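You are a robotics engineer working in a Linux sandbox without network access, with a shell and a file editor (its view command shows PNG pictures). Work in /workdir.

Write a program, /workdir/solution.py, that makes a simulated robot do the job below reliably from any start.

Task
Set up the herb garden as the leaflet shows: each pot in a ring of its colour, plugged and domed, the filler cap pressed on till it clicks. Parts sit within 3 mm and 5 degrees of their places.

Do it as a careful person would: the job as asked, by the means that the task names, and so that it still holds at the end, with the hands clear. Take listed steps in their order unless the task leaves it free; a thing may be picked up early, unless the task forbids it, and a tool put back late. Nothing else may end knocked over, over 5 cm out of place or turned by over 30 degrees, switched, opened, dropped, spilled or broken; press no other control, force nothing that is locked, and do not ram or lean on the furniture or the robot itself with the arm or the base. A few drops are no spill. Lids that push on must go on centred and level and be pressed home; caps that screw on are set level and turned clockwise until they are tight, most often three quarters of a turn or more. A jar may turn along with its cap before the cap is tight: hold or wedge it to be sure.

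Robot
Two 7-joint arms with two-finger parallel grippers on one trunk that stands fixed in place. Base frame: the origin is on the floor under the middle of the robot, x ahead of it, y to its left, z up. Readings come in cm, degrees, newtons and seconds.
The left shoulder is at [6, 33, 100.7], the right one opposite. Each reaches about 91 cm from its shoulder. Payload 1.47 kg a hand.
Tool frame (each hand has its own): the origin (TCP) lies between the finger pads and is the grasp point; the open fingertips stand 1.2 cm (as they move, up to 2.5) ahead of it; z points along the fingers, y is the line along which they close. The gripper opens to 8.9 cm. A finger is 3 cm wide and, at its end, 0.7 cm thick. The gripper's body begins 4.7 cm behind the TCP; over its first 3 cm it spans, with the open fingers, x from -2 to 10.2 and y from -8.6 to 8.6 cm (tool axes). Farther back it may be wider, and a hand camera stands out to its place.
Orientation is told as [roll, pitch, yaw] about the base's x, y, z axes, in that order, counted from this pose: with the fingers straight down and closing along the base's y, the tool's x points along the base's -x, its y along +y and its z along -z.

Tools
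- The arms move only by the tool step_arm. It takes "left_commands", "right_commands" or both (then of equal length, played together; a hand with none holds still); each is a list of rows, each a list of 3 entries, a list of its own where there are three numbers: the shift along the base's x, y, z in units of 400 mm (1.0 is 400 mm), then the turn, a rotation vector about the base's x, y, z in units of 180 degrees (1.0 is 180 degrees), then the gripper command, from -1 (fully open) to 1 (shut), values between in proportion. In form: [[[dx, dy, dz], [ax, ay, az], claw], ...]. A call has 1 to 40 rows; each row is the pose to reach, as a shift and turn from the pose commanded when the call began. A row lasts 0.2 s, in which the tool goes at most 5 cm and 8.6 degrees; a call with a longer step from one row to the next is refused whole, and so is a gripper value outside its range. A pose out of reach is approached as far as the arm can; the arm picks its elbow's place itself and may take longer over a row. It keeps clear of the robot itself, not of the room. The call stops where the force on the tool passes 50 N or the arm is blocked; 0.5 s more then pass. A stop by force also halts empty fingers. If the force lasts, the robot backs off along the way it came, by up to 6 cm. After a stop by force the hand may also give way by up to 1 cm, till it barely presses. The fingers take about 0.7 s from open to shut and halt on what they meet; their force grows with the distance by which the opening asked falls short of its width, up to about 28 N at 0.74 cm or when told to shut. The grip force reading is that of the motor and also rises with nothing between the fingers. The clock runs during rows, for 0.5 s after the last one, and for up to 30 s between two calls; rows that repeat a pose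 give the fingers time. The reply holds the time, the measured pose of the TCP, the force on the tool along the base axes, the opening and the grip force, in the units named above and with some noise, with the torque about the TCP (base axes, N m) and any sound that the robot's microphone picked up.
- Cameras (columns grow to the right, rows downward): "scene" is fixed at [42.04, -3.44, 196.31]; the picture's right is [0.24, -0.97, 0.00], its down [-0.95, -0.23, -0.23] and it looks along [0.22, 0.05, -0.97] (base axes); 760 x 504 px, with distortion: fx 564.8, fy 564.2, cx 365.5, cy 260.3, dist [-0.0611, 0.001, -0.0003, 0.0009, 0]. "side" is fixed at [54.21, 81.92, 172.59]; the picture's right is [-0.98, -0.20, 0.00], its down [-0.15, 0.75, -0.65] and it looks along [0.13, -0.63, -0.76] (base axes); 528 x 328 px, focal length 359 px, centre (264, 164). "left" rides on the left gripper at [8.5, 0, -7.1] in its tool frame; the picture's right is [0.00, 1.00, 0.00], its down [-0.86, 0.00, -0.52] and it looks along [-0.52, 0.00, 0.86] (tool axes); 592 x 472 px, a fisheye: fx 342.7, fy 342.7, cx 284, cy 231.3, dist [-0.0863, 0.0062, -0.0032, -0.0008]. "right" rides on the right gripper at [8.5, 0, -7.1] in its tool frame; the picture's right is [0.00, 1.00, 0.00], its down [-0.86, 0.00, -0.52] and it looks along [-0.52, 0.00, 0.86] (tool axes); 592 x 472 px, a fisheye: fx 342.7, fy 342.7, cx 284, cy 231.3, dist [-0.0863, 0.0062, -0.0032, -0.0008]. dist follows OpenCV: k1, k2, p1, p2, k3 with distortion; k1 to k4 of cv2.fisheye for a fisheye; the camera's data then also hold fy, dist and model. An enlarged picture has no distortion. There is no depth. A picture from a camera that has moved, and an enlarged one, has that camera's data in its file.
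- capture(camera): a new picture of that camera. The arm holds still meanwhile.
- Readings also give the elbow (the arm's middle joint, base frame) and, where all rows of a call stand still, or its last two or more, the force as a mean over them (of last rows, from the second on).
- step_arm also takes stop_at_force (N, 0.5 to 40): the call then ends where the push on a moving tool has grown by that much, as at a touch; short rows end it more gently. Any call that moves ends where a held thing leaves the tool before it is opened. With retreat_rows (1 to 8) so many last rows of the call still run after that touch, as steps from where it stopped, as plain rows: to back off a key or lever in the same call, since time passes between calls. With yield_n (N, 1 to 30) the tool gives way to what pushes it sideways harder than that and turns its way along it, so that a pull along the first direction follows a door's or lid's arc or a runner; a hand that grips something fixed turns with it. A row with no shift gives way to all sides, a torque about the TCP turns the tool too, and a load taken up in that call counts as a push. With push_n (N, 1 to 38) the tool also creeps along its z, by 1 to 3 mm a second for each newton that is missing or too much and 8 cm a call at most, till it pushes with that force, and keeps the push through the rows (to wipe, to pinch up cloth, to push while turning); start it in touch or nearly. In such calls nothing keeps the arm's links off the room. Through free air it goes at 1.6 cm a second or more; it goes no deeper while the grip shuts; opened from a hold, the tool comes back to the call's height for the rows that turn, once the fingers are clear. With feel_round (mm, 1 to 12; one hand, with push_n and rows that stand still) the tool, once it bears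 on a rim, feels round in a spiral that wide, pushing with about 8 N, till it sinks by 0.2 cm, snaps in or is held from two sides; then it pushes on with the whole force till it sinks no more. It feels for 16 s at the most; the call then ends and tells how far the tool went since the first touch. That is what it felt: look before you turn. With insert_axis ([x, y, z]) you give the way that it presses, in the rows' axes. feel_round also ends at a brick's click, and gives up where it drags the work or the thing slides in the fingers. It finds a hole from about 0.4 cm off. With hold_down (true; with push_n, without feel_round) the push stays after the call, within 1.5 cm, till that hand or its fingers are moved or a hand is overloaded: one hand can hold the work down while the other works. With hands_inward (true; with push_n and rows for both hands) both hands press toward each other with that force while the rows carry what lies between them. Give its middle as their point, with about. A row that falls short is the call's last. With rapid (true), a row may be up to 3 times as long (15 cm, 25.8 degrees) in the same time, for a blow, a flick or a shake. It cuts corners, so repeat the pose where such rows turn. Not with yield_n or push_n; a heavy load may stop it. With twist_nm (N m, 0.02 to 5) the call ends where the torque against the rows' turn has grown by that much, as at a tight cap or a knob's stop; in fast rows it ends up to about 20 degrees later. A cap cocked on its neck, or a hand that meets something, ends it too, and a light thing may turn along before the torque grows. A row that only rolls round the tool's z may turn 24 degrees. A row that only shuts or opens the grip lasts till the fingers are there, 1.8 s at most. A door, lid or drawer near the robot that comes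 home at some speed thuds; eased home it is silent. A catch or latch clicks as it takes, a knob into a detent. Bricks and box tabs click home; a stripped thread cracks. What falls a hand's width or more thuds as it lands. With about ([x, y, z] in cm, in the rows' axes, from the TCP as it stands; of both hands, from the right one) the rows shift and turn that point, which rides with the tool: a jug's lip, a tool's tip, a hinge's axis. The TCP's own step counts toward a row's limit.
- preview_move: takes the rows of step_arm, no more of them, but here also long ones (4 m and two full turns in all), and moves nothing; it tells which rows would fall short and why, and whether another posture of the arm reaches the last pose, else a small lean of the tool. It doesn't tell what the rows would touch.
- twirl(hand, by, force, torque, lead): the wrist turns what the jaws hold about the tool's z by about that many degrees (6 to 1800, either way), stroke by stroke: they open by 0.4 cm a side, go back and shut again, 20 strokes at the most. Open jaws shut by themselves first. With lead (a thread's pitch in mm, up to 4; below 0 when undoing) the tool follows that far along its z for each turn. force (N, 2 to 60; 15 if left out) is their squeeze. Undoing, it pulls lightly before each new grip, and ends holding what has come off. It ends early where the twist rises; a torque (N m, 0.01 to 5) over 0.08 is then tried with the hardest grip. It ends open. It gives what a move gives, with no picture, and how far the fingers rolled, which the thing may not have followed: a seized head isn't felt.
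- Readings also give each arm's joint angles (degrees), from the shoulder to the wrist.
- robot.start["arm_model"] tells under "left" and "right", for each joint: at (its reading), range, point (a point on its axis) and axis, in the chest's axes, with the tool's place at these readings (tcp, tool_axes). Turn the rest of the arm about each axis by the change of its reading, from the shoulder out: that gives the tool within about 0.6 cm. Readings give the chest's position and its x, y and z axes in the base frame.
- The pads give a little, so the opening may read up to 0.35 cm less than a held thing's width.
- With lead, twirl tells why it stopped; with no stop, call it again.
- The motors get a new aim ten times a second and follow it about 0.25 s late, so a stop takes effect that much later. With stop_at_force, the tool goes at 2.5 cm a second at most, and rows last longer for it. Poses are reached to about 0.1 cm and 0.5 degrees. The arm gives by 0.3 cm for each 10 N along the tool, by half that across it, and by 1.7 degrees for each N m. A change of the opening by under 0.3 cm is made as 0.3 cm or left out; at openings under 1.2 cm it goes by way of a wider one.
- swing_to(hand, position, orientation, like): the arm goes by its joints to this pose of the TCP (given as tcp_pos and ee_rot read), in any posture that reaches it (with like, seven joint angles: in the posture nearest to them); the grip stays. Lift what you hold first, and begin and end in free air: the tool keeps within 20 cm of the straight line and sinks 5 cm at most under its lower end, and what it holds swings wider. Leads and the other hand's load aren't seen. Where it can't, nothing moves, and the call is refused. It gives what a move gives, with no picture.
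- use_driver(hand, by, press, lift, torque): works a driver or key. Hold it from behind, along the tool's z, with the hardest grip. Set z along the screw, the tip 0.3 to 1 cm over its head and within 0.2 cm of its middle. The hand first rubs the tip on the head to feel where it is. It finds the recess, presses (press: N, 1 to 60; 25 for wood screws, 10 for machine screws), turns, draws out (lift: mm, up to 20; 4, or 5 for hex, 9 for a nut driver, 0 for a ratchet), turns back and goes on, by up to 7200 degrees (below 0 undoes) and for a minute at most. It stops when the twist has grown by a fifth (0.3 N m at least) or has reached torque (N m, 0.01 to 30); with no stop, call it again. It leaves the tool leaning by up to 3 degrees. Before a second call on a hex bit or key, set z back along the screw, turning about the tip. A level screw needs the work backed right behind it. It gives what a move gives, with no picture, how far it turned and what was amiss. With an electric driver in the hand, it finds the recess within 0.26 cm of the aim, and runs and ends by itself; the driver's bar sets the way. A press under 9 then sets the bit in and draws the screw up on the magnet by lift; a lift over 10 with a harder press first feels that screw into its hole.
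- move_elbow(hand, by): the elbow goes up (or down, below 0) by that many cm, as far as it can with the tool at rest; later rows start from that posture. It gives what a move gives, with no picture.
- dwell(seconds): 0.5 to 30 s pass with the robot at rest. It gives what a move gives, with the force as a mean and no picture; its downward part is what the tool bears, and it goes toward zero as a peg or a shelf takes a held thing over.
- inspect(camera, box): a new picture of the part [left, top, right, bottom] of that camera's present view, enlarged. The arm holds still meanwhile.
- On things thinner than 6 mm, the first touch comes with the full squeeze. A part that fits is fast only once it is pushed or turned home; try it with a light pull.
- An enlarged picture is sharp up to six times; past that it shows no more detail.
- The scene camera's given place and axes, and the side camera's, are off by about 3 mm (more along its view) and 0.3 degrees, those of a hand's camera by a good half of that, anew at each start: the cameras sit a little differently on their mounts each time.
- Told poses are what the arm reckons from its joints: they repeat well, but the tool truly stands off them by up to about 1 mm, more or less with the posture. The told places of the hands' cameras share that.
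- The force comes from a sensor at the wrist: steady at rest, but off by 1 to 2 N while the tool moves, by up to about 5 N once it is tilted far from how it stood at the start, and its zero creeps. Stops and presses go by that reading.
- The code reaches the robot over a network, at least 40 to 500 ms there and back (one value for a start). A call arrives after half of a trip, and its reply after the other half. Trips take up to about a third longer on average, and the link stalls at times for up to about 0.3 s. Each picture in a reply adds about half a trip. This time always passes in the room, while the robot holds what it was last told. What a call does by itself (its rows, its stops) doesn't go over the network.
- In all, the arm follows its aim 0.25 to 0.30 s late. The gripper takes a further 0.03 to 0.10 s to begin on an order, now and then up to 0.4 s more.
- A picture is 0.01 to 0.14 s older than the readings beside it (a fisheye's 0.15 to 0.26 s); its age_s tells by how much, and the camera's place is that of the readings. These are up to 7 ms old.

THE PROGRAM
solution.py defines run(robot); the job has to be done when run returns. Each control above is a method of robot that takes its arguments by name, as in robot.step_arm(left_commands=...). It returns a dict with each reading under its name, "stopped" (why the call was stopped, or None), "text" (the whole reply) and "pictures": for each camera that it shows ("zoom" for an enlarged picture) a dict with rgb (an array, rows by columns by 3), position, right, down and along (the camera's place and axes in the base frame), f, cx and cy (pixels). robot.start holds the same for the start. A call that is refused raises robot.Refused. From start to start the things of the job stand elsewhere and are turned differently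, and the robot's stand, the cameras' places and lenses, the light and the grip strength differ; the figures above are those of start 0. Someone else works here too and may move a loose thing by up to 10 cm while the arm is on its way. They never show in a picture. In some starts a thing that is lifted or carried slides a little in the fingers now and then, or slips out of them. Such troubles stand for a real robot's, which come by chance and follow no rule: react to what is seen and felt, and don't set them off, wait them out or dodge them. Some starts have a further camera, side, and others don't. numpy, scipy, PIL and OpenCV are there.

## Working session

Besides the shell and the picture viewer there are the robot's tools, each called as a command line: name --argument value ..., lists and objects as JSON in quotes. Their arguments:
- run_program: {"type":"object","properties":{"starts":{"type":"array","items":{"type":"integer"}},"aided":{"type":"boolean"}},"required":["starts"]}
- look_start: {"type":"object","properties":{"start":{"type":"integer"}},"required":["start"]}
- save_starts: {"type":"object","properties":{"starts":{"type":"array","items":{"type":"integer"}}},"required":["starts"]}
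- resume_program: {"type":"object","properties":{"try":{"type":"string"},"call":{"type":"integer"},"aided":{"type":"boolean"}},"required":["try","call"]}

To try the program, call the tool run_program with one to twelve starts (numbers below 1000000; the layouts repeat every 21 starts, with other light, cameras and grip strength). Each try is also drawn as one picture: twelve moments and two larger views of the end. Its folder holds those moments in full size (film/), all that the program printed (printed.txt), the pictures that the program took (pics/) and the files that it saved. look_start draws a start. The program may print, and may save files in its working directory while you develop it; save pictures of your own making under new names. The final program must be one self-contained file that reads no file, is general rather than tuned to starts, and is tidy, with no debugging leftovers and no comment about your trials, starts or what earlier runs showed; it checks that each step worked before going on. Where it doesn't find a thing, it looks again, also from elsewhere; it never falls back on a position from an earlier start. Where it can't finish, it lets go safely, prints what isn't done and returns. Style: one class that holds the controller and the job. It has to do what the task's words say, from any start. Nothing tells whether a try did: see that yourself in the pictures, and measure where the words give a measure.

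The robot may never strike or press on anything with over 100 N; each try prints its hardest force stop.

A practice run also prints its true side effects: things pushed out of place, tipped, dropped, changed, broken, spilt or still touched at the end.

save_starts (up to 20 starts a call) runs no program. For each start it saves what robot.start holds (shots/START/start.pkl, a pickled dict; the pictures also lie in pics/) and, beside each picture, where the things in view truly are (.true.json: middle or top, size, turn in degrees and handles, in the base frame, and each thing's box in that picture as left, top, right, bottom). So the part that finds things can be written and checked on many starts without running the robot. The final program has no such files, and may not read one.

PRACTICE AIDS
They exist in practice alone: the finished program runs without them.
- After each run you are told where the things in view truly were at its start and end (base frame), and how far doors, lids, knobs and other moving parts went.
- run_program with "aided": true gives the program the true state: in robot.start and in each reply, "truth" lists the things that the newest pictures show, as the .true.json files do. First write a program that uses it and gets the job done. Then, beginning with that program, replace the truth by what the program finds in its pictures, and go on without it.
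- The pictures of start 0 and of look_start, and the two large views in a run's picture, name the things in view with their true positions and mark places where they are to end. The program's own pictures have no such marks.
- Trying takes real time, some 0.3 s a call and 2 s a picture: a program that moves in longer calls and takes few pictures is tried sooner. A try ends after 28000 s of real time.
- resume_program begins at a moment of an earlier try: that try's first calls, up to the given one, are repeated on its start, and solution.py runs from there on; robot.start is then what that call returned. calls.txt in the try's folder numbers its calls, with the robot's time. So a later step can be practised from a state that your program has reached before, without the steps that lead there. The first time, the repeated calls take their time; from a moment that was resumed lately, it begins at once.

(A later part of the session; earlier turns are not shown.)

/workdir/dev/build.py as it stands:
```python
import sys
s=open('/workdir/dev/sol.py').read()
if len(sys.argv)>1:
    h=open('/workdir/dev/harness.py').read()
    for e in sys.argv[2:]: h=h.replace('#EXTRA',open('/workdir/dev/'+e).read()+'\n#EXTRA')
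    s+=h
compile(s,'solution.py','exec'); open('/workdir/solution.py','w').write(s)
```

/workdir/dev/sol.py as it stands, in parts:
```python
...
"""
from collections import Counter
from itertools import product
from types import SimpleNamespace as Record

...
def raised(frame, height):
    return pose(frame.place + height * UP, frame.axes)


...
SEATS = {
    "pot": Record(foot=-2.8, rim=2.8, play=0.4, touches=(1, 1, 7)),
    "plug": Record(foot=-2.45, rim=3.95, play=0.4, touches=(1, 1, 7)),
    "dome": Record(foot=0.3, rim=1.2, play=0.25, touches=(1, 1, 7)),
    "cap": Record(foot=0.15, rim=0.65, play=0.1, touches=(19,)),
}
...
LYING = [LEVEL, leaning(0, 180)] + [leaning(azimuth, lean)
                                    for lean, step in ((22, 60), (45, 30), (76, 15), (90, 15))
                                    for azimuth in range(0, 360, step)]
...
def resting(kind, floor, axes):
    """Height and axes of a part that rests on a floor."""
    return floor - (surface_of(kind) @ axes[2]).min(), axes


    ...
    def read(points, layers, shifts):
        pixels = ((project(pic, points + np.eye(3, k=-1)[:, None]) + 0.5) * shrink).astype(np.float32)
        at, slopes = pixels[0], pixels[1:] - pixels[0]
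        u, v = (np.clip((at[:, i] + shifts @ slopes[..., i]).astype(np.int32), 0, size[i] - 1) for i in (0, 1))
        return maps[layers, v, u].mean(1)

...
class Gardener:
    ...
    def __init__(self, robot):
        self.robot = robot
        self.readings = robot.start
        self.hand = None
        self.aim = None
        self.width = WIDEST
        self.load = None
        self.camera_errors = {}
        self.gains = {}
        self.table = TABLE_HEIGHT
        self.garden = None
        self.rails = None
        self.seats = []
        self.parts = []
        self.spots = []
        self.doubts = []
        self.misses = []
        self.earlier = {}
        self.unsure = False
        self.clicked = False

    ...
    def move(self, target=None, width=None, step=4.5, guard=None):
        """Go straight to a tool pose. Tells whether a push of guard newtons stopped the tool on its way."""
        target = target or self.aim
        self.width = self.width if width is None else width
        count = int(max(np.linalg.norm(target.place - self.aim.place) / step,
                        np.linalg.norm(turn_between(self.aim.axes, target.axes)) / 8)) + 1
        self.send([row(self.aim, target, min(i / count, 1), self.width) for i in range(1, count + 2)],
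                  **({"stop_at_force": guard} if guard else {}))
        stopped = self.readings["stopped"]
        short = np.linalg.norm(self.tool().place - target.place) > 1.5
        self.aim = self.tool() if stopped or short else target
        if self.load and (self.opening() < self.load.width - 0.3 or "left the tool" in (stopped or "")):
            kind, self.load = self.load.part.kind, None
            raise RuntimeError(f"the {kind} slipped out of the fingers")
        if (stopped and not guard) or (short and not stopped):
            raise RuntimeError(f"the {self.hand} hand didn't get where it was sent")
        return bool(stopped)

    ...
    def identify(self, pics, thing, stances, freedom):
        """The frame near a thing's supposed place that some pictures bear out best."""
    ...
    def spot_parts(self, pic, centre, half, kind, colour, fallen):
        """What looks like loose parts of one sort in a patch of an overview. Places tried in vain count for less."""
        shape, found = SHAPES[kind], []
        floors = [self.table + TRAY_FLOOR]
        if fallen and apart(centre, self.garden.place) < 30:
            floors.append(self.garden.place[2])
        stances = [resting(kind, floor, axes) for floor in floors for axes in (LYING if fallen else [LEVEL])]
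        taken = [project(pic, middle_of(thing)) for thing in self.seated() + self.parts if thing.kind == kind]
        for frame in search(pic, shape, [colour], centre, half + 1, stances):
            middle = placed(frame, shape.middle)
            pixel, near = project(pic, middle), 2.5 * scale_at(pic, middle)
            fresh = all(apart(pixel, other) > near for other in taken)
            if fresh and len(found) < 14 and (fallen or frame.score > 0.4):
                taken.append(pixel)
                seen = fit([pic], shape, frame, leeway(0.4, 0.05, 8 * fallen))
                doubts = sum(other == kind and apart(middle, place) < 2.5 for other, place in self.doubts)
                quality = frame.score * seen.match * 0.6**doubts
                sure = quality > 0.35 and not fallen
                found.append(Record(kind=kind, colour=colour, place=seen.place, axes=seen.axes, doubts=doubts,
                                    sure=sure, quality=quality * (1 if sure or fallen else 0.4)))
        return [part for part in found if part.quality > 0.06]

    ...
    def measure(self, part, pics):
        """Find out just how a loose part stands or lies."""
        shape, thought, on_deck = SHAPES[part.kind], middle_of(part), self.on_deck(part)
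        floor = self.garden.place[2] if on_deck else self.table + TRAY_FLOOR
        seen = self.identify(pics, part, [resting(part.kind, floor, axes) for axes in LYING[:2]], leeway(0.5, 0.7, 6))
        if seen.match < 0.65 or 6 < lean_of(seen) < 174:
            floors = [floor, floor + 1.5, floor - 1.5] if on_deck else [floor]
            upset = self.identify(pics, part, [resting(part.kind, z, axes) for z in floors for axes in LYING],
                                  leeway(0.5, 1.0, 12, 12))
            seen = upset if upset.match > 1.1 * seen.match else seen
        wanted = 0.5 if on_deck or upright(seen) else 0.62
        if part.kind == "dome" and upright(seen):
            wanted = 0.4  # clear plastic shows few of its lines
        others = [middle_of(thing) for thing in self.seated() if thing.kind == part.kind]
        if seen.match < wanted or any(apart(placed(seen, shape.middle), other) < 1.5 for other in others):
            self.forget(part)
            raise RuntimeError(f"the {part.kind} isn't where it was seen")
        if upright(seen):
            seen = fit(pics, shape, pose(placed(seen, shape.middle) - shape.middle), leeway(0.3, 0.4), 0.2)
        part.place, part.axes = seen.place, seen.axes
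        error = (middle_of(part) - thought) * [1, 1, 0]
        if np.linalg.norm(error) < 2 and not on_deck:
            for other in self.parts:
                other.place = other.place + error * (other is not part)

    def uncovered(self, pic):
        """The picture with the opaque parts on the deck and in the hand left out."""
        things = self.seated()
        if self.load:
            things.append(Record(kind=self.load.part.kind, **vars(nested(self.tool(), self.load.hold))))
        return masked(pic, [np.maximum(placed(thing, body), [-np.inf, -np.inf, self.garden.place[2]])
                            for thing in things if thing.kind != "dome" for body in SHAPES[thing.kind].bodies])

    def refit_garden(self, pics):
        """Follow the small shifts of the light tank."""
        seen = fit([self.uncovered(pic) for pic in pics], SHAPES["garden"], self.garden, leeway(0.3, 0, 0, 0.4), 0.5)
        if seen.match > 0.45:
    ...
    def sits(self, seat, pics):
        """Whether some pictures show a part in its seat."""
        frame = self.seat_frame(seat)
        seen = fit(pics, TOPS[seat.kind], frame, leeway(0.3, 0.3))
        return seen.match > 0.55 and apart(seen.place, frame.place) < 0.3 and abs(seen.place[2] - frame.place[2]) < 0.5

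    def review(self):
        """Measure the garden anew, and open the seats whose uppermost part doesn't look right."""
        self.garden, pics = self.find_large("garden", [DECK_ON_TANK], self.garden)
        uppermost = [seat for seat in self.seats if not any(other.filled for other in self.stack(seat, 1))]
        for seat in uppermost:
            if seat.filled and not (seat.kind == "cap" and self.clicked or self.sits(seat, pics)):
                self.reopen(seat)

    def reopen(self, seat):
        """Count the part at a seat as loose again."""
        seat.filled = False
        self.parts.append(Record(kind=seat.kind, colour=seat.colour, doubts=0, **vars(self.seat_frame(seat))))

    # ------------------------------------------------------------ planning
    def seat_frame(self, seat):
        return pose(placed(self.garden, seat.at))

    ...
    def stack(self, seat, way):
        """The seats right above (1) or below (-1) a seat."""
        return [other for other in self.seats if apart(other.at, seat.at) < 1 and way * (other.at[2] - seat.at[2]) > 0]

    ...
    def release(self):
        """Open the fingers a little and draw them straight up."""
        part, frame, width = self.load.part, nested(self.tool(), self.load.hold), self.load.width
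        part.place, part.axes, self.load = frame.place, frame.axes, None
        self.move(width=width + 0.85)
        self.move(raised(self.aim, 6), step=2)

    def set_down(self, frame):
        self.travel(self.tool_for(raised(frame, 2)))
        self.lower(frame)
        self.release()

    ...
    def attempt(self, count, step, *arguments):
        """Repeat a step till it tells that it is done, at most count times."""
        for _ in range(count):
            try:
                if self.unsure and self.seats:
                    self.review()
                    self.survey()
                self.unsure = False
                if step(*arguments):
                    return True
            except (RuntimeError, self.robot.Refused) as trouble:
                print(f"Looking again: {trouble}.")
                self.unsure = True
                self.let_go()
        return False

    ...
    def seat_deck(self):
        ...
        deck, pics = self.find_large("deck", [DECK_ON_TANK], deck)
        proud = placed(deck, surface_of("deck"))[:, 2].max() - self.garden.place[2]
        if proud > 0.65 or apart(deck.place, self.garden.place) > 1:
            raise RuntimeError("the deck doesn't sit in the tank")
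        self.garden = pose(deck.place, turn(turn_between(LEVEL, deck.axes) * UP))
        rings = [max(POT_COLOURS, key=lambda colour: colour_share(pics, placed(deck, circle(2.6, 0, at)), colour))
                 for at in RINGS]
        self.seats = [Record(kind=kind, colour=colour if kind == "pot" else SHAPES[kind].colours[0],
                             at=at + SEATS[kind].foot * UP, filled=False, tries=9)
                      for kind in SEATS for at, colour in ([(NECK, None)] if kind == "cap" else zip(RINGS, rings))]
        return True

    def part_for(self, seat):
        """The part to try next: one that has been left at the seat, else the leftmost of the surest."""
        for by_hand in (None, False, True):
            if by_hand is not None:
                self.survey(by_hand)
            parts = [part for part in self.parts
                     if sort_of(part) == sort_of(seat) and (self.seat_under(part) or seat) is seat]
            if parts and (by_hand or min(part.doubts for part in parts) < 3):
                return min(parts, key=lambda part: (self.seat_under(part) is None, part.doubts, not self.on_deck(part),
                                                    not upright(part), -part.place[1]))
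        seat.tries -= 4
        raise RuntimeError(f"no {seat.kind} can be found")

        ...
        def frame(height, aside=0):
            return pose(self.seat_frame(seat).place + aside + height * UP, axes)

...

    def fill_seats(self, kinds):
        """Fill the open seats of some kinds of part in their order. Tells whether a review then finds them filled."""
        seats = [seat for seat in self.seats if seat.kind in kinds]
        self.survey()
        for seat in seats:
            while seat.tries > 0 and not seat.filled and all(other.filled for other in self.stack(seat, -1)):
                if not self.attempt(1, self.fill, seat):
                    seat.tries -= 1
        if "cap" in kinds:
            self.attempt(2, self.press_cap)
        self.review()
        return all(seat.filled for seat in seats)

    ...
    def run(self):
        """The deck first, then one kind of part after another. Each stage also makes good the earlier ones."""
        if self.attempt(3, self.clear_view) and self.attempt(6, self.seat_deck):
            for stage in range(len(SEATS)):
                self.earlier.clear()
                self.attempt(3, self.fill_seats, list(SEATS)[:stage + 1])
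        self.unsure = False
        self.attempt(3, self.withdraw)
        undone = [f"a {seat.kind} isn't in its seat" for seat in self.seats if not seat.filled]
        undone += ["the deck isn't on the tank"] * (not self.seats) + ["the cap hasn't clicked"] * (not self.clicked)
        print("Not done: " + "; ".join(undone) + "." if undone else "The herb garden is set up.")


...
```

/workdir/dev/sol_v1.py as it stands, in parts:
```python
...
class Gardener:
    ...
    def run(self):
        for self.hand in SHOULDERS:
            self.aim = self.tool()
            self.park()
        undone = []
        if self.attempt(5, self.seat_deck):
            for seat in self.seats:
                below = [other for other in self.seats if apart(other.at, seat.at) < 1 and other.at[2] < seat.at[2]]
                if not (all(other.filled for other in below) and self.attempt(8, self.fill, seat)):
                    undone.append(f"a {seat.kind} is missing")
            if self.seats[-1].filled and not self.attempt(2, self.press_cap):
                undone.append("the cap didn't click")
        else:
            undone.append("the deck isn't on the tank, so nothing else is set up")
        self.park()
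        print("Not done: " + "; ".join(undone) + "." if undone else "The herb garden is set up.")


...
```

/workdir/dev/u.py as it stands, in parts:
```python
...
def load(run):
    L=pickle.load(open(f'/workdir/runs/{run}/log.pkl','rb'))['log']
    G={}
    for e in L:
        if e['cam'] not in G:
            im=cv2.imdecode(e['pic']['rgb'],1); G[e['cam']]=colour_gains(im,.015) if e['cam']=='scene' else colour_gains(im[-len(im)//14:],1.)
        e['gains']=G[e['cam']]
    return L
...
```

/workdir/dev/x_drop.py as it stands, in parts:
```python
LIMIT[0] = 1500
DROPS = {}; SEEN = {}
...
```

View /workdir/v/a.png

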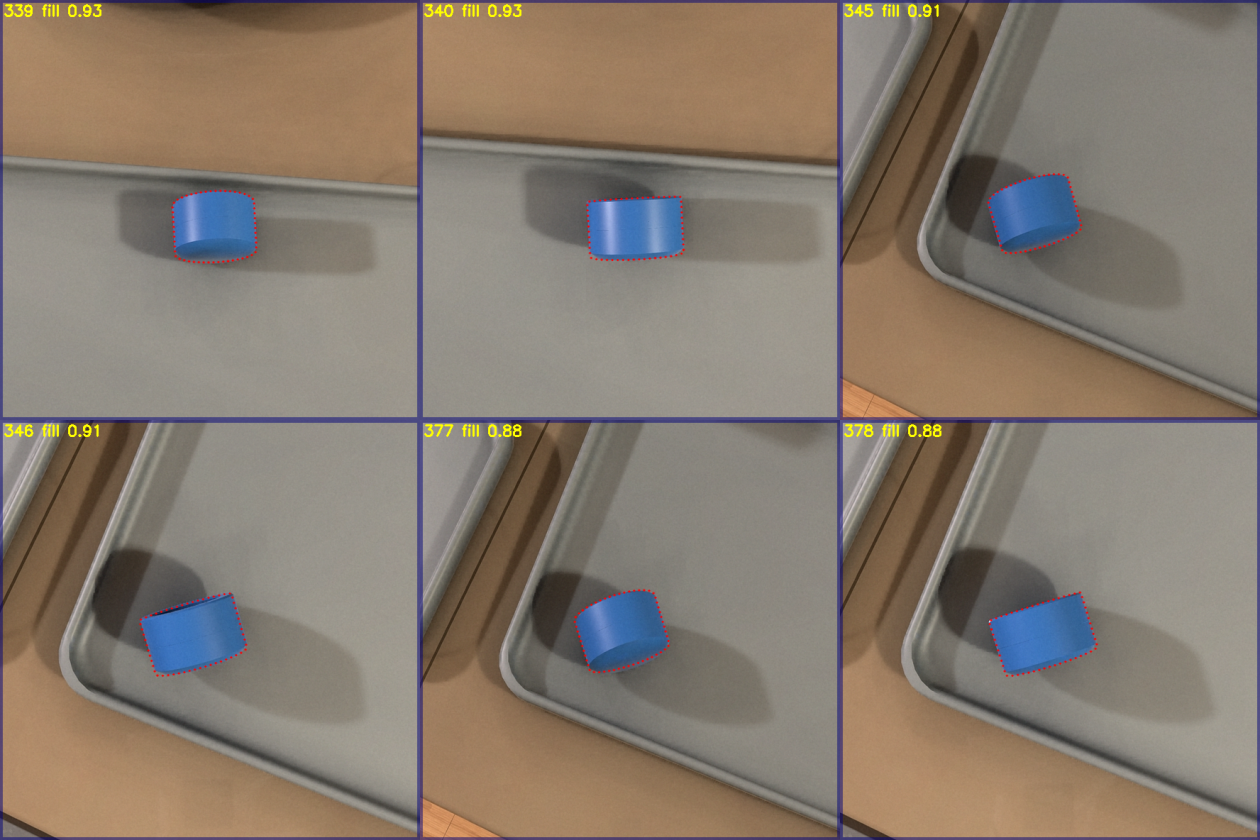

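```bash
cd /workdir && grep -n -A14 'az/tilt \[(38, 61), (90, -30)\]' runs/020_start214/log.txt | cut -c1-230 | grep -v held; echo; awk '/TEST DROP plug/{f=1} f' runs/020_start218/log.txt | grep -E '>>>|choose|== fill|identify|STOP|survey|^      |sits' | grep -v held | cut -c1-150 | head -60
```

```text
1285:== choose [2.3s] dome right cost 11.12 az/tilt [(38, 61), (90, -30)] to [63.9, -8.4, 76.4] lean 0
1286-  travel<take<fill r [62.1, -18.2, 90.7] w 6.6 0.1 F [1.2, -1.2, 1.0] q [-62, 62, 87, 136, 39, -28, -96] t 1187.5   
1287-  travel<take<fill r [62.06, -18.15, 84.74] w 6.6 0.1 F [1.2, -1.2, 1.0] q [-60, 74, 80, 136, 31, -34, -100] t 1188.8   
1288-  take<fill<attempt r [62.08, -18.18, 79.74] w 6.6 0.1 F [1.3, -1.2, 1.1] q [-58, 81, 75, 134, 22, -35, -100] t 1191.9   
1289-  take<fill<attempt r [62.08, -18.18, 79.76] w 4.88 6.2 F [1.3, -1.2, 1.2] q [-58, 81, 75, 134, 22, -35, -100] t 1193.2   
1290-  travel<set_down<fill r [62.07, -18.18, 87.85] w 4.88 5.9 F [1.3, -1.1, 0.6] q [-61, 68, 84, 136, 36, -31, -98] t 1194.5   
1292-  travel<set_down<fill r [63.06, -12.83, 87.88] w 4.88 6.6 F [1.8, -0.9, 0.2] q [-17, 50, 65, 91, 109, -49, -130] t 1196.5   
1294-  travel<set_down<fill r [63.24, -11.16, 87.8] w 4.88 6.1 F [2.2, -0.9, 0.1] q [4, 77, 89, 44, 90, -88, -175] t 1198.3   
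1296->>> Looking again: the right hand didn't get where it was sent.
1297-  travel<set_down<let_go r [62.03, -18.17, 83.42] w 4.88 7.2 F [1.3, -1.2, 0.7] q [-60, 95, 90, 131, 46, -44, -130] t 1200.7   
1299-  travel<set_down<let_go r [62.09, -18.14, 81.79] w 4.88 6.6 F [1.2, -1.2, 0.6] q [-60, 96, 88, 131, 44, -44, -130] t 1201.8   

>>> TEST DROP plug [83.0, 2.0, 92.0]
>>> Looking again: the plug slipped out of the fingers.
== identify [0.4s] garden m 0.79 n 570 [83.34, 6.0, 80.96] lean 0.0 err [0.13, -0.15] dz -0.04 truetilt 0 dyaw -0.7
    fit sits<review<attempt pot m 0.83 n 133 moved [0.07, 0.02, -0.03] [0.0, 0.0, 0.0] err [0.03, -0.1] dz -0.07 truetilt 0
== sits [0.0s] pot True
    fit sits<review<attempt pot m 0.29 n 46 moved [-0.01, 0.08, 0.01] [0.0, 0.0, 0.0] err [0.04, -0.09] dz -0.03 truetilt 0
== sits [0.0s] pot False
    fit sits<review<attempt plug m 0.84 n 67 moved [0.09, -0.05, 0.03] [0.0, 0.0, 0.0] err [0.06, -0.17] dz -0.06 truetilt 0
== sits [0.0s] plug True
    fit sits<review<attempt plug m 0.86 n 69 moved [0.1, 0.01, -0.1] [0.0, 0.0, 0.0] err [0.17, -0.06] dz -0.19 truetilt 0
== sits [0.0s] plug True
    fit sits<review<attempt plug m 0.88 n 70 moved [0.09, -0.03, -0.0] [0.0, 0.0, 0.0] err [0.1, -0.15] dz -0.09 truetilt 0
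== sits [0.0s] plug True
    fit sits<review<attempt plug m 0.97 n 78 moved [0.1, -0.05, -0.02] [0.0, 0.0, 0.0] err [0.12, -0.12] dz -0.11 truetilt 0
== sits [0.0s] plug True
  PIC 127 overviews<survey<attempt scene
  PIC 128 overviews<survey<attempt scene
  PIC 129 overviews<survey<attempt scene
  PIC 130 overviews<survey<attempt scene
  PIC 131 overviews<survey<attempt scene
  PIC 132 overviews<survey<attempt scene
  PIC 133 overviews<survey<attempt scene
  PIC 134 overviews<survey<attempt scene
  PIC 135 overviews<survey<attempt scene
  PIC 136 overviews<survey<attempt scene
  PIC 137 overviews<survey<attempt scene
  PIC 138 overviews<survey<attempt scene
  PIC 139 overviews<survey<attempt scene
  PIC 140 overviews<survey<attempt scene
  PIC 141 overviews<survey<attempt scene
  PIC 142 overviews<survey<attempt scene
  PIC 143 overviews<survey<attempt scene
  PIC 144 overviews<survey<attempt scene
  PIC 145 overviews<survey<attempt scene
  PIC 146 overviews<survey<attempt scene
  PIC 147 overviews<survey<attempt scene
  PIC 148 overviews<survey<attempt scene
  PIC 149 overviews<survey<attempt scene
  PIC 150 overviews<survey<attempt scene
== survey [17.3s] 
      yellow pot [79.5, 2.2, 80.7] lean 0 q 0.00? 
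      brown plug [61.1, -0.8, 79.1] lean 0 q 0.92 
      brown plug [78.7, 0.9, 82.6] lean 102 q 0.18? 
      pale dome [71.3, -29.3, 78.7] lean 0 q 0.63 
      pale dome [70.5, -18.5, 78.7] lean 0 q 0.60 
      pale dome [64.4, -35.2, 78.7] lean 0 q 0.60 
      pale dome [63.8, -23.2, 78.7] lean 0 q 0.54 
      pale dome [72.1, -40.0, 78.7] lean 0 q 0.50 
      pale dome [62.7, -14.8, 78.7] lean 0 q 0.50 
      blue cap [64.8, -43.0, 77.4] lean 0 q 0.91
== identify [0.1s] plug m 0.99 n 189 [61.49, -0.48, 76.25] lean 0.4 true: none near
== choose [0.4s] plug left cost 0.32 az/tilt [(-30, 45), (-20, 45)] to [87.3, 2.3, 78.5] lean 0
  lower<insert<fill l [86.84, 2.53, 85.25] w 3.17 8.0 F [0.4, 0.9, 0.4] q [20, 71, 1, 45, -2, 19, 2] t 707.2 STOP stopped in row 15 (left hand): the f
    fit sits<fill<attempt plug m 0.97 n 39 moved [0.02, -0.05, -0.0] [0.0, 0.0, 0.0] true: none near
== sits [0.0s] plug True
== fill [0.8s] brown plug True
== identify [0.3s] garden m 0.83 n 595 [83.35, 6.0, 80.97] lean 0.0 err [0.14, -0.15] dz -0.03 truetilt 0 dyaw -0.6
    fit sits<review<fill_seats plug m 0.81 n 65 moved [0.11, -0.03, -0.03] [0.0, 0.0, 0.0] err [0.08, -0.15] dz -0.11 truetilt 0
== sits [0.0s] plug True
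    fit sits<review<fill_seats plug m 0.89 n 71 moved [0.11, 0.02, -0.11] [0.0, 0.0, 0.0] err [0.09, -0.05] dz -0.20 truetilt 0
```

```bash
cd /workdir && python3 - <<'EOF'
s=open('dev/sol.py').read()
def rep(a,b,n=1):
    global s
    assert s.count(a)==n,(a,s.count(a))
    s=s.replace(a,b)
rep("from collections import Counter\n","from collections import Counter\nfrom contextlib import suppress\n")
rep("""        self.robot = robot
        self.readings = robot.start
""","""        self.robot = robot
        self.troubles = (RuntimeError, ValueError, robot.Refused)
        self.readings = robot.start
""")
rep("""        self.rails = None
        self.seats = []
""","""        self.rails = None
        self.stage = None
        self.seats = []
""")
rep("""        if (stopped and not guard) or (short and not stopped):
""","""        if (stopped and not guard) or (short and not stopped):
            self.misses.append(target)
""")
rep("""                                    sure=sure, quality=quality * (1 if sure or fallen else 0.4)))""",
    """                                    laid=False, sure=sure, quality=quality * (1 if sure or fallen else 0.4)))""")
rep('''        """Find out just how a loose part stands or lies."""''',
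    '''        """Find out just how a loose part stands or lies. One that was laid down by hand hasn't swapped its ends."""''')
rep("""            upset = self.identify(pics, part, [resting(part.kind, z, axes) for z in floors for axes in LYING],
""","""            lying = [axes for axes in LYING if not part.laid or axes[:, 2] @ part.axes[:, 2] > -0.5]
            upset = self.identify(pics, part, [resting(part.kind, z, axes) for z in floors for axes in lying],
""")
rep('''    def review(self):
        """Measure the garden anew, and open the seats whose uppermost part doesn't look right."""''',
'''    def review(self, kinds):
        """Measure the garden anew, and open the seats of some kinds whose part lies on top and doesn't look right."""''')
rep("""        uppermost = [seat for seat in self.seats if not any(other.filled for other in self.stack(seat, 1))]
        for seat in uppermost:
            if seat.filled and not (seat.kind == "cap" and self.clicked or self.sits(seat, pics)):
""","""        for seat in self.seats:
            on_top = seat.kind in kinds and seat.filled and not any(other.filled for other in self.stack(seat, 1))
            if on_top and not (seat.kind == "cap" and self.clicked or self.sits(seat, pics)):
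""")
rep("""        self.parts.append(Record(kind=seat.kind, colour=seat.colour, doubts=0, **vars(self.seat_frame(seat))))
""","""        frame = self.seat_frame(seat)
        self.parts.append(Record(kind=seat.kind, colour=seat.colour, doubts=0, laid=False, **vars(frame)))
""")
rep("""        part.place, part.axes, self.load = frame.place, frame.axes, None
""","""        part.place, part.axes, part.laid, self.load = frame.place, frame.axes, True, None
""")
rep("""        if self.load:
            try:
                self.set_down(self.load.origin)
            except (RuntimeError, self.robot.Refused):
                if self.load:
                    self.move(raised(self.aim, self.table - self.aim.place[2]), step=1, guard=4)
                    self.release()
""","""        if self.load:
            with suppress(*self.troubles):
                self.set_down(self.load.origin)
        if self.load:
            with suppress(*self.troubles):
                self.move(raised(self.aim, self.table - self.aim.place[2]), step=1, guard=4)
                self.release()
""")
rep("""                if self.unsure and self.seats:
                    self.review()
""","""                if self.unsure and self.seats:
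                    self.review([self.stage])
""")
rep("            except (RuntimeError, self.robot.Refused) as trouble:","            except self.troubles as trouble:")
rep("filled=False, tries=9)","filled=False, tries=14)")
rep("        seat.tries -= 4\n","        seat.tries -= 7\n")
rep('''    def fill_seats(self, kinds):
        """Fill the open seats of some kinds of part in their order. Tells whether a review then finds them filled."""
        seats = [seat for seat in self.seats if seat.kind in kinds]
''','''    def fill_seats(self):
        """Fill the open seats of this stage and the earlier ones. Tells whether a review then finds them filled."""
        kinds = list(SEATS)[:list(SEATS).index(self.stage) + 1]
        seats = [seat for seat in self.seats if seat.kind in kinds]
''')
rep("""            self.attempt(2, self.press_cap)
        self.review()
""","""            self.attempt(2, self.press_cap)
        self.review(kinds)
""")
rep('''        """The deck first, then one kind of part after another. Each stage also makes good the earlier ones."""''',
    '''        """The deck first, then one kind of part after another."""''')
rep("""            for stage in range(len(SEATS)):
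                self.earlier.clear()
                self.attempt(3, self.fill_seats, list(SEATS)[:stage + 1])
""","""            for self.stage in SEATS:
                self.earlier.clear()
                self.attempt(3, self.fill_seats)
""")
open('dev/sol.py','w').write(s)
EOF
awk 'length>120' dev/sol.py; sed -i 's/^LIMIT\[0\] = 1500/LIMIT[0] = 1800/' dev/x_drop.py; python3 dev/build.py dev x_drop.py
```

```text
(no output)
```

run_program --starts '[214,215,218,219,220,221]' --aided true

```text
start 214: the program ran to its end; ended at 1174 s after 883 calls; force stops 0; side effects: none; picture: runs/021_start214/film.png
truly, at the start (base frame, cm): herb garden tank middle [81.2, 13.0, 78.7], turned -90.0 degrees; pot deck middle [83.2, 43.0, 79.3], turned -90.0 degrees; green net pot middle [63.0, 52.0, 78.5], turned -90.0 degrees; peat plug middle [67.1, 23.5, 78.9], turned -90.0 degrees; grow dome middle [63.8, -8.4, 78.7], turned -85.0 degrees; yellow net pot middle [63.0, 34.0, 78.5], turned -90.0 degrees; peat plug middle [62.3, 19.5, 78.9], turned -90.0 degrees; grow dome middle [71.6, -13.1, 78.7], turned -85.0 degrees; purple net pot middle [70.2, 43.0, 78.5], turned -90.0 degrees; peat plug middle [67.1, 15.5, 78.9], turned -90.0 degrees; grow dome middle [63.8, -17.3, 78.7], turned 40.0 degrees; purple net pot middle [70.2, 52.0, 78.5], turned -90.0 degrees; peat plug middle [62.3, 11.5, 78.9], turned -90.0 degrees; grow dome middle [72.9, -21.3, 78.7], turned -22.0 degrees; green net pot middle [70.2, 34.0, 78.5], turned -90.0 degrees; peat plug middle [67.1, 7.5, 78.9], turned -90.0 degrees
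truly, at the end (base frame, cm): herb garden tank middle [81.1, 12.9, 78.7], turned -90.0 degrees; pot deck middle [81.2, 13.0, 82.1], turned -90.0 degrees; green net pot middle [85.2, 22.5, 80.3], turned -120.0 degrees; peat plug middle [85.2, 22.5, 81.1], turned -90.0 degrees; grow dome middle [77.2, 7.5, 83.6], turned -35.0 degrees; yellow net pot middle [77.2, 7.4, 80.3], turned -85.0 degrees; peat plug middle [77.3, 22.4, 81.1], turned -88.0 degrees; grow dome middle [85.2, 22.5, 83.6], turned -45.0 degrees; purple net pot middle [85.0, 7.4, 80.3], turned -113.0 degrees; peat plug middle [85.1, 15.0, 81.1], turned -81.0 degrees; grow dome middle [77.3, 22.5, 83.6], turned 79.0 degrees; purple net pot middle [77.4, 22.5, 80.3], turned -120.0 degrees; peat plug middle [77.3, 14.9, 81.1], turned -82.0 degrees; grow dome middle [85.1, 15.0, 83.6], turned 18.0 degrees; green net pot middle [77.4, 15.0, 80.3], turned -100.0 degrees; peat plug middle [77.2, 7.5, 81.1], turned -155.0 degrees
TEST DROP pot [71.0, 32.0, 91.0]
Looking again: the pot slipped out of the fingers.
TEST DROP plug [85.0, 8.0, 92.0]
Looking again: the plug slipped out of the fingers.
Looking again: the fingers met something on their way to the plug.
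Looking again: the left hand didn't get where it was sent.
TEST DROP dome [69.0, -1.0, 89.0]
Looking again: the dome slipped out of the fingers.
The herb garden is set up.

start 215: the program ran to its end; ended at 930 s after 687 calls; force stops 0; side effects: none; picture: runs/021_start215/film.png
truly, at the start (base frame, cm): herb garden tank middle [76.2, 13.0, 78.7], turned -90.0 degrees; pot deck middle [78.2, 43.0, 79.3], turned -90.0 degrees; green net pot middle [58.0, 52.0, 78.5], turned -90.0 degrees; peat plug middle [62.1, 23.5, 78.9], turned -90.0 degrees; grow dome middle [59.0, -6.7, 78.7], turned -86.0 degrees; yellow net pot middle [56.6, 35.2, 78.5], turned 93.0 degrees; peat plug middle [56.4, 17.6, 78.9], turned 74.0 degrees; grow dome middle [66.8, -11.5, 78.7], turned -86.0 degrees; purple net pot middle [65.2, 43.0, 78.5], turned -90.0 degrees; peat plug middle [62.1, 15.5, 78.9], turned -90.0 degrees; grow dome middle [60.3, -20.7, 78.7], turned 94.0 degrees; purple net pot middle [65.2, 52.0, 78.5], turned -90.0 degrees; peat plug middle [57.3, 11.5, 78.9], turned -90.0 degrees; grow dome middle [67.5, -22.3, 78.7], turned -86.0 degrees; green net pot middle [65.2, 34.0, 78.5], turned -90.0 degrees; peat plug middle [62.1, 7.5, 78.9], turned -90.0 degrees
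truly, at the end (base frame, cm): herb garden tank middle [76.2, 13.0, 78.7], turned -90.0 degrees; pot deck middle [76.3, 12.9, 82.1], turned -90.0 degrees; green net pot middle [80.3, 22.5, 80.3], turned -119.0 degrees; peat plug middle [80.3, 22.4, 81.1], turned -89.0 degrees; grow dome middle [80.2, 22.4, 83.6], turned -55.0 degrees; yellow net pot middle [72.4, 7.4, 80.3], turned 94.0 degrees; peat plug middle [72.4, 22.6, 81.1], turned 85.0 degrees; grow dome middle [72.5, 22.5, 83.6], turned -46.0 degrees; purple net pot middle [80.2, 7.5, 80.3], turned -120.0 degrees; peat plug middle [80.2, 15.1, 81.1], turned -82.0 degrees; grow dome middle [80.2, 15.0, 83.6], turned 124.0 degrees; purple net pot middle [72.5, 22.5, 80.3], turned -118.0 degrees; peat plug middle [72.5, 15.0, 81.1], turned -92.0 degrees; grow dome middle [60.8, -6.0, 78.7], turned -60.0 degrees; green net pot middle [72.5, 15.0, 80.3], turned -134.0 degrees; peat plug middle [72.5, 7.5, 81.1], turned -95.0 degrees
TEST DROP pot [72.0, 15.0, 91.0]
Looking again: the pot slipped out of the fingers.
TEST DROP plug [73.0, 8.0, 92.0]
Looking again: the plug slipped out of the fingers.
TEST DROP dome [71.0, 7.0, 91.0]
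Looking again: the dome slipped out of the fingers.
Looking again: the right hand didn't get where it was sent.
Looking again: the right hand didn't get where it was sent.
Looking again: the right hand didn't get where it was sent.
Looking again: the right hand didn't get where it was sent.
Looking again: the right hand didn't get where it was sent.
Looking again: the right hand didn't get where it was sent.
Looking again: the right hand didn't get where it was sent.
Looking again: the right hand didn't get where it was sent.
Looking again: the right hand didn't get where it was sent.
Looking again: the right hand didn't get where it was sent.
Looking again: the right hand didn't get where it was sent.
Looking again: the right hand didn't get where it was sent.
Looking again: the right hand didn't get where it was sent.
Looking again: the right hand didn't get where it was sent.
Looking again: the right hand didn't get where it was sent.
Looking again: the right hand didn't get where it was sent.
Looking again: the right hand didn't get where it was sent.
Looking again: the right hand didn't get where it was sent.
Looking again: the right hand didn't get where it was sent.
Looking again: the right hand didn't get where it was sent.
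Looking again: the right hand didn't get where it was sent.
Not done: a dome isn't in its seat; a cap isn't in its seat; the cap hasn't clicked.

start 218: the program ran to its end; ended at 1534 s after 959 calls; force stops 0; side effects: none; picture: runs/021_start218/film.png
truly, at the start (base frame, cm): herb garden tank middle [83.1, 8.1, 78.7], turned -89.0 degrees; pot deck middle [83.2, 38.0, 79.3], turned -90.0 degrees; green net pot middle [61.6, 46.7, 78.5], turned 146.0 degrees; peat plug middle [67.1, 17.0, 78.9], turned -90.0 degrees; grow dome middle [63.1, -14.4, 78.7], turned 163.0 degrees; yellow net pot middle [63.0, 29.0, 78.5], turned -90.0 degrees; peat plug middle [62.3, 13.1, 78.9], turned -90.0 degrees; grow dome middle [71.0, -18.2, 78.7], turned -86.0 degrees; purple net pot middle [70.2, 38.0, 78.5], turned -90.0 degrees; peat plug middle [67.5, 7.2, 78.9], turned -25.0 degrees; grow dome middle [64.2, -22.8, 78.7], turned 171.0 degrees; purple net pot middle [70.2, 47.0, 78.5], turned -90.0 degrees; peat plug middle [62.2, 5.1, 78.9], turned -90.0 degrees; grow dome middle [71.8, -29.0, 78.7], turned -86.0 degrees; green net pot middle [70.2, 29.0, 78.5], turned -90.0 degrees; peat plug middle [67.0, 1.0, 78.9], turned -90.0 degrees
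truly, at the end (base frame, cm): herb garden tank middle [83.2, 7.9, 78.7], turned -89.0 degrees; pot deck middle [83.2, 8.0, 82.1], turned -90.0 degrees; green net pot middle [87.1, 17.5, 80.3], turned 124.0 degrees; peat plug middle [87.2, 17.4, 81.1], turned -91.0 degrees; grow dome middle [87.1, 17.5, 83.6], turned -146.0 degrees; yellow net pot middle [87.2, 10.0, 80.3], turned -111.0 degrees; peat plug middle [79.3, 17.4, 81.1], turned -82.0 degrees; grow dome middle [79.4, 2.5, 83.6], turned 7.0 degrees; purple net pot middle [87.2, 2.4, 80.3], turned -122.0 degrees; peat plug middle [87.2, 10.0, 81.1], turned -26.0 degrees; grow dome middle [79.3, 17.4, 83.6], turned -159.0 degrees; purple net pot middle [79.3, 17.4, 80.3], turned -110.0 degrees; peat plug middle [79.3, 2.6, 81.1], turned -85.0 degrees; grow dome middle [87.2, 10.0, 83.6], turned -6.0 degrees; green net pot middle [79.4, 10.0, 80.3], turned -116.0 degrees; peat plug middle [79.4, 9.9, 81.1], turned -84.0 degrees
TEST DROP deck [82.0, 6.0, 87.0]
Looking again: the deck slipped out of the fingers.
TEST DROP pot [73.0, 26.0, 91.0]
Looking again: the pot slipped out of the fingers.
TEST DROP plug [76.0, 9.0, 92.0]
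Looking again: the plug slipped out of the fingers.
TEST DROP dome [76.0, 6.0, 91.0]
Looking again: the dome slipped out of the fingers.
TEST DROP cap [70.0, -27.0, 91.0]
Looking again: the cap slipped out of the fingers.
Looking again: the right hand didn't get where it was sent.
Looking again: the right hand didn't get where it was sent.
Looking again: the right hand didn't get where it was sent.
Looking again: the right hand didn't get where it was sent.
Looking again: the right hand didn't get where it was sent.
The herb garden is set up.

start 219: the program ran to its end; ended at 1262 s after 820 calls; force stops 0; side effects: none; picture: runs/021_start219/film.png
truly, at the start (base frame, cm): herb garden tank middle [76.2, 13.0, 78.7], turned -90.0 degrees; pot deck middle [78.2, 43.0, 79.3], turned -90.0 degrees; green net pot middle [58.0, 52.0, 78.5], turned -90.0 degrees; peat plug middle [62.1, 23.5, 78.9], turned -90.0 degrees; grow dome middle [64.7, -7.4, 78.7], turned 64.0 degrees; yellow net pot middle [58.0, 34.0, 78.5], turned -90.0 degrees; peat plug middle [57.3, 19.5, 78.9], turned -90.0 degrees; grow dome middle [68.1, -16.3, 78.7], turned 75.0 degrees; purple net pot middle [65.2, 43.0, 78.5], turned -90.0 degrees; peat plug middle [58.1, 14.3, 78.9], turned -79.0 degrees; grow dome middle [60.5, -19.3, 78.7], turned -86.0 degrees; purple net pot middle [65.2, 52.0, 78.5], turned -90.0 degrees; peat plug middle [52.6, 13.9, 78.5], turned -4.0 degrees; grow dome middle [68.2, -24.2, 78.7], turned -86.0 degrees; green net pot middle [65.2, 34.0, 78.5], turned -90.0 degrees; peat plug middle [62.1, 7.5, 78.9], turned -90.0 degrees
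truly, at the end (base frame, cm): herb garden tank middle [76.1, 13.0, 78.7], turned -90.0 degrees; pot deck middle [76.1, 13.0, 82.1], turned -90.0 degrees; green net pot middle [80.2, 22.5, 80.3], turned -120.0 degrees; peat plug middle [80.2, 22.5, 81.1], turned -88.0 degrees; grow dome middle [80.2, 22.5, 83.6], turned 84.0 degrees; yellow net pot middle [72.2, 7.6, 80.3], turned -93.0 degrees; peat plug middle [72.5, 22.5, 81.1], turned -55.0 degrees; grow dome middle [72.3, 22.6, 83.6], turned 95.0 degrees; purple net pot middle [80.0, 7.5, 80.3], turned -121.0 degrees; peat plug middle [80.2, 15.0, 81.1], turned -68.0 degrees; grow dome middle [80.1, 15.0, 83.6], turned -56.0 degrees; purple net pot middle [72.4, 22.6, 80.3], turned -120.0 degrees; peat plug middle [72.3, 15.1, 81.1], turned -7.0 degrees; grow dome middle [72.2, 7.6, 83.6], turned -141.0 degrees; green net pot middle [72.3, 15.1, 80.3], turned -96.0 degrees; peat plug middle [80.1, 7.5, 81.1], turned -92.0 degrees
TEST DROP pot [69.0, 23.0, 91.0]
Looking again: the pot slipped out of the fingers.
Looking again: the fingers missed the pot.
TEST DROP plug [71.0, 15.0, 92.0]
Looking again: the plug slipped out of the fingers.
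TEST DROP dome [72.0, 15.0, 91.0]
Looking again: the dome slipped out of the fingers.
TEST DROP cap [67.0, -18.0, 91.0]
Looking again: the cap slipped out of the fingers.
The herb garden is set up.

start 220: the program ran to its end; ended at 1247 s after 874 calls; force stops 0; side effects: none; picture: runs/021_start220/film.png
truly, at the start (base frame, cm): herb garden tank middle [86.2, 13.0, 78.7], turned -90.0 degrees; pot deck middle [88.2, 43.0, 79.3], turned -90.0 degrees; green net pot middle [68.0, 52.0, 78.5], turned -90.0 degrees; peat plug middle [72.1, 23.5, 78.9], turned -90.0 degrees; grow dome middle [67.4, -7.4, 78.7], turned 112.0 degrees; yellow net pot middle [68.0, 34.0, 78.5], turned -90.0 degrees; peat plug middle [67.3, 19.5, 78.9], turned -90.0 degrees; grow dome middle [74.8, -11.4, 78.7], turned -90.0 degrees; purple net pot middle [75.2, 43.0, 78.5], turned -90.0 degrees; peat plug middle [72.1, 15.5, 78.9], turned -90.0 degrees; grow dome middle [67.4, -16.9, 78.7], turned -90.0 degrees; purple net pot middle [75.2, 52.0, 78.5], turned -90.0 degrees; peat plug middle [67.3, 11.5, 78.9], turned -90.0 degrees; grow dome middle [74.9, -22.2, 78.7], turned -90.0 degrees; green net pot middle [75.2, 34.0, 78.5], turned -90.0 degrees; peat plug middle [72.1, 7.5, 78.9], turned -90.0 degrees
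truly, at the end (base frame, cm): herb garden tank middle [86.2, 13.0, 78.7], turned -90.0 degrees; pot deck middle [86.2, 12.9, 82.1], turned -90.0 degrees; green net pot middle [90.1, 22.4, 80.3], turned -120.0 degrees; peat plug middle [90.3, 22.3, 81.1], turned -89.0 degrees; grow dome middle [82.2, 7.5, 83.6], turned 6.0 degrees; yellow net pot middle [82.2, 7.5, 80.3], turned -89.0 degrees; peat plug middle [82.5, 22.3, 81.1], turned -89.0 degrees; grow dome middle [90.2, 22.4, 83.6], turned -40.0 degrees; purple net pot middle [90.0, 7.3, 80.3], turned -122.0 degrees; peat plug middle [90.2, 14.8, 81.1], turned -89.0 degrees; grow dome middle [82.3, 22.3, 83.6], turned -57.0 degrees; purple net pot middle [82.4, 22.4, 80.3], turned -117.0 degrees; peat plug middle [82.3, 14.9, 81.1], turned -101.0 degrees; grow dome middle [90.1, 14.9, 83.6], turned -40.0 degrees; green net pot middle [82.3, 14.9, 80.3], turned -106.0 degrees; peat plug middle [90.0, 7.4, 81.1], turned -91.0 degrees
TEST DROP pot [77.0, 43.0, 90.0]
Looking again: the pot slipped out of the fingers.
TEST DROP plug [75.0, 13.0, 92.0]
Looking again: the plug slipped out of the fingers.
TEST DROP dome [82.0, 13.0, 89.0]
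Looking again: the dome slipped out of the fingers.
TEST DROP cap [71.0, -24.0, 91.0]
Looking again: the cap slipped out of the fingers.
The herb garden is set up.

start 221: the program ran to its end; ended at 1510 s after 941 calls; force stops 0; side effects: none; picture: runs/021_start221/film.png
truly, at the start (base frame, cm): herb garden tank middle [76.2, 18.0, 78.7], turned -90.0 degrees; pot deck middle [78.2, 48.0, 79.3], turned -90.0 degrees; green net pot middle [56.9, 55.5, 78.5], turned 74.0 degrees; peat plug middle [62.1, 28.5, 78.9], turned -90.0 degrees; grow dome middle [61.7, -2.0, 78.7], turned -94.0 degrees; yellow net pot middle [58.0, 39.0, 78.5], turned -90.0 degrees; peat plug middle [57.3, 24.5, 78.9], turned -90.0 degrees; grow dome middle [67.9, -11.2, 78.7], turned 156.0 degrees; purple net pot middle [65.2, 48.0, 78.5], turned -90.0 degrees; peat plug middle [62.2, 22.1, 78.9], turned 11.0 degrees; grow dome middle [59.8, -16.2, 78.7], turned -19.0 degrees; purple net pot middle [65.2, 57.0, 78.5], turned -90.0 degrees; peat plug middle [57.3, 16.5, 78.9], turned -90.0 degrees; grow dome middle [67.9, -18.7, 78.7], turned -94.0 degrees; green net pot middle [65.2, 39.0, 78.5], turned -90.0 degrees; peat plug middle [62.1, 12.5, 78.9], turned -90.0 degrees
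truly, at the end (base frame, cm): herb garden tank middle [76.2, 17.9, 78.7], turned -90.0 degrees; pot deck middle [76.3, 17.9, 82.1], turned -90.0 degrees; green net pot middle [80.2, 27.4, 80.3], turned 53.0 degrees; peat plug middle [80.2, 27.3, 81.1], turned -90.0 degrees; grow dome middle [80.2, 27.4, 83.6], turned -34.0 degrees; yellow net pot middle [72.4, 12.4, 80.3], turned -102.0 degrees; peat plug middle [72.3, 12.4, 81.1], turned -89.0 degrees; grow dome middle [80.3, 19.8, 83.6], turned -164.0 degrees; purple net pot middle [80.1, 12.4, 80.3], turned -122.0 degrees; peat plug middle [72.4, 27.4, 81.1], turned 92.0 degrees; grow dome middle [72.4, 19.9, 83.6], turned 10.0 degrees; purple net pot middle [72.4, 27.5, 80.3], turned -110.0 degrees; peat plug middle [80.3, 19.8, 81.1], turned -81.0 degrees; grow dome middle [72.4, 12.4, 83.6], turned -112.0 degrees; green net pot middle [72.4, 19.9, 80.3], turned -113.0 degrees; peat plug middle [72.5, 19.8, 81.1], turned -82.0 degrees
TEST DROP pot [66.0, 37.0, 91.0]
Looking again: the pot slipped out of the fingers.
TEST DROP plug [69.0, 27.0, 91.0]
Looking again: the plug slipped out of the fingers.
Looking again: the fingers met something on their way to the plug.
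Looking again: the fingers met something on their way to the dome.
TEST DROP dome [75.0, 1.0, 92.0]
Looking again: the dome slipped out of the fingers.
Looking again: the dome isn't where it was seen.
TEST DROP cap [70.0, -1.0, 91.0]
Looking again: the cap slipped out of the fingers.
The herb garden is set up.
```

```bash
cd /workdir && n=$(grep -n "didn't get where" runs/021_start215/log.txt | head -1 | cut -d: -f1); sed -n "$((n-14)),$((n+16))p" runs/021_start215/log.txt | grep -v held | cut -c1-260; echo ......; tail -12 runs/021_start215/log.txt | cut -c1-260
```

```text
  travel<set_down<fill r [59.64, -6.61, 88.22] w 4.86 9.6 F [0.4, 0.7, 0.1] q [14, 76, 84, 31, 99, -91, -163] t 901.8   
  travel<set_down<fill r [59.57, -6.66, 82.26] w 4.86 8.9 F [-0.3, 0.5, 0.3] q [6, 80, 82, 48, 99, -84, -154] t 903.1   
  lower<set_down<fill r [59.63, -6.66, 81.53] w 4.86 10.1 F [-0.4, 0.5, 1.1] q [6, 80, 82, 48, 99, -83, -154] t 904.6 STOP stopped in row 4 (right hand): the force on the tool changed by as much as   
== lower [0.0s] dz 1.27
  release<set_down<fill r [59.63, -6.65, 81.53] w 5.74 0.0 F [-0.4, 0.8, 0.6] q [6, 80, 82, 48, 99, -83, -154] t 905.9   
  release<set_down<fill r [59.6, -6.61, 87.49] w 5.74 0.0 F [-0.6, 0.4, 0.6] q [11, 76, 83, 36, 101, -89, -161] t 907.6   
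== fill [3.7s] pale dome False

  travel<park<use r [59.39, -6.75, 90.43] w 5.74 0.0 F [-0.7, 0.3, 0.6] q [15, 74, 78, 28, 105, -91, -165] t 910.2   
  travel<park<use r [58.71, -7.06, 91.44] w 8.89 0.1 F [-0.3, 0.4, 0.8] q [25, 75, 84, 7, 97, -95, -176] t 911.4   
>>> Looking again: the right hand didn't get where it was sent.
  travel<park<use r [58.63, -7.04, 91.66] w 8.89 0.0 F [-0.6, 0.4, 0.6] q [26, 75, 84, 7, 97, -95, -175] t 912.3   
>>> Looking again: the right hand didn't get where it was sent.
  travel<park<use r [58.63, -7.07, 91.85] w 8.89 0.1 F [-0.6, 0.4, 0.5] q [25, 75, 84, 7, 97, -95, -175] t 913.2   
>>> Looking again: the right hand didn't get where it was sent.
  travel<park<use r [58.51, -7.03, 92.02] w 8.89 0.1 F [-0.5, 0.5, 0.8] q [26, 74, 81, 7, 99, -95, -175] t 914.1   
>>> Looking again: the right hand didn't get where it was sent.
  travel<park<use r [58.5, -7.05, 92.23] w 8.89 0.1 F [-0.1, 0.4, 0.8] q [25, 74, 81, 8, 99, -95, -175] t 915.0   
>>> Looking again: the right hand didn't get where it was sent.
  travel<park<use r [58.41, -7.1, 92.45] w 8.89 0.1 F [-0.4, 0.2, 0.8] q [26, 74, 75, 7, 106, -95, -175] t 915.9   
>>> Looking again: the right hand didn't get where it was sent.
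  travel<park<use r [58.31, -7.05, 92.66] w 8.89 0.0 F [-0.3, 0.4, 0.4] q [26, 74, 75, 7, 106, -95, -174] t 916.9   
>>> Looking again: the right hand didn't get where it was sent.
  travel<park<use r [58.31, -7.05, 92.88] w 8.89 0.1 F [-0.4, 0.3, 0.5] q [25, 74, 75, 8, 106, -95, -174] t 917.8   
>>> Looking again: the right hand didn't get where it was sent.
  travel<park<use r [58.23, -7.07, 93.07] w 8.89 0.0 F [-0.4, 0.6, 0.8] q [26, 73, 69, 7, 111, -95, -175] t 918.7   
>>> Looking again: the right hand didn't get where it was sent.
......
  travel<park<use r [57.99, -7.08, 94.03] w 8.89 0.1 F [-0.6, 0.2, 0.6] q [26, 72, 59, 6, 121, -95, -175] t 925.9   
>>> Looking again: the right hand didn't get where it was sent.
  travel<park<use r [57.99, -7.09, 94.11] w 8.89 0.1 F [-0.7, 0.3, 0.6] q [26, 72, 59, 7, 121, -95, -175] t 926.8   
>>> Looking again: the right hand didn't get where it was sent.
  travel<park<withdraw r [57.89, -7.08, 94.21] w 8.89 0.0 F [-0.6, 0.5, 0.8] q [27, 72, 59, 6, 121, -95, -175] t 927.7   
>>> Looking again: the right hand didn't get where it was sent.
  travel<park<use r [57.88, -7.06, 94.3] w 8.89 0.1 F [-0.3, 0.2, 0.7] q [27, 72, 54, 6, 126, -95, -175] t 928.6   
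>>> Looking again: the right hand didn't get where it was sent.
  travel<park<use r [57.88, -7.08, 94.4] w 8.89 0.1 F [-0.3, 0.3, 0.4] q [26, 72, 54, 7, 126, -95, -175] t 929.5   
>>> Looking again: the right hand didn't get where it was sent.
>>> Not done: a dome isn't in its seat; a cap isn't in its seat; the cap hasn't clicked.
MAXRSS 365 cpu 104.60929259
```

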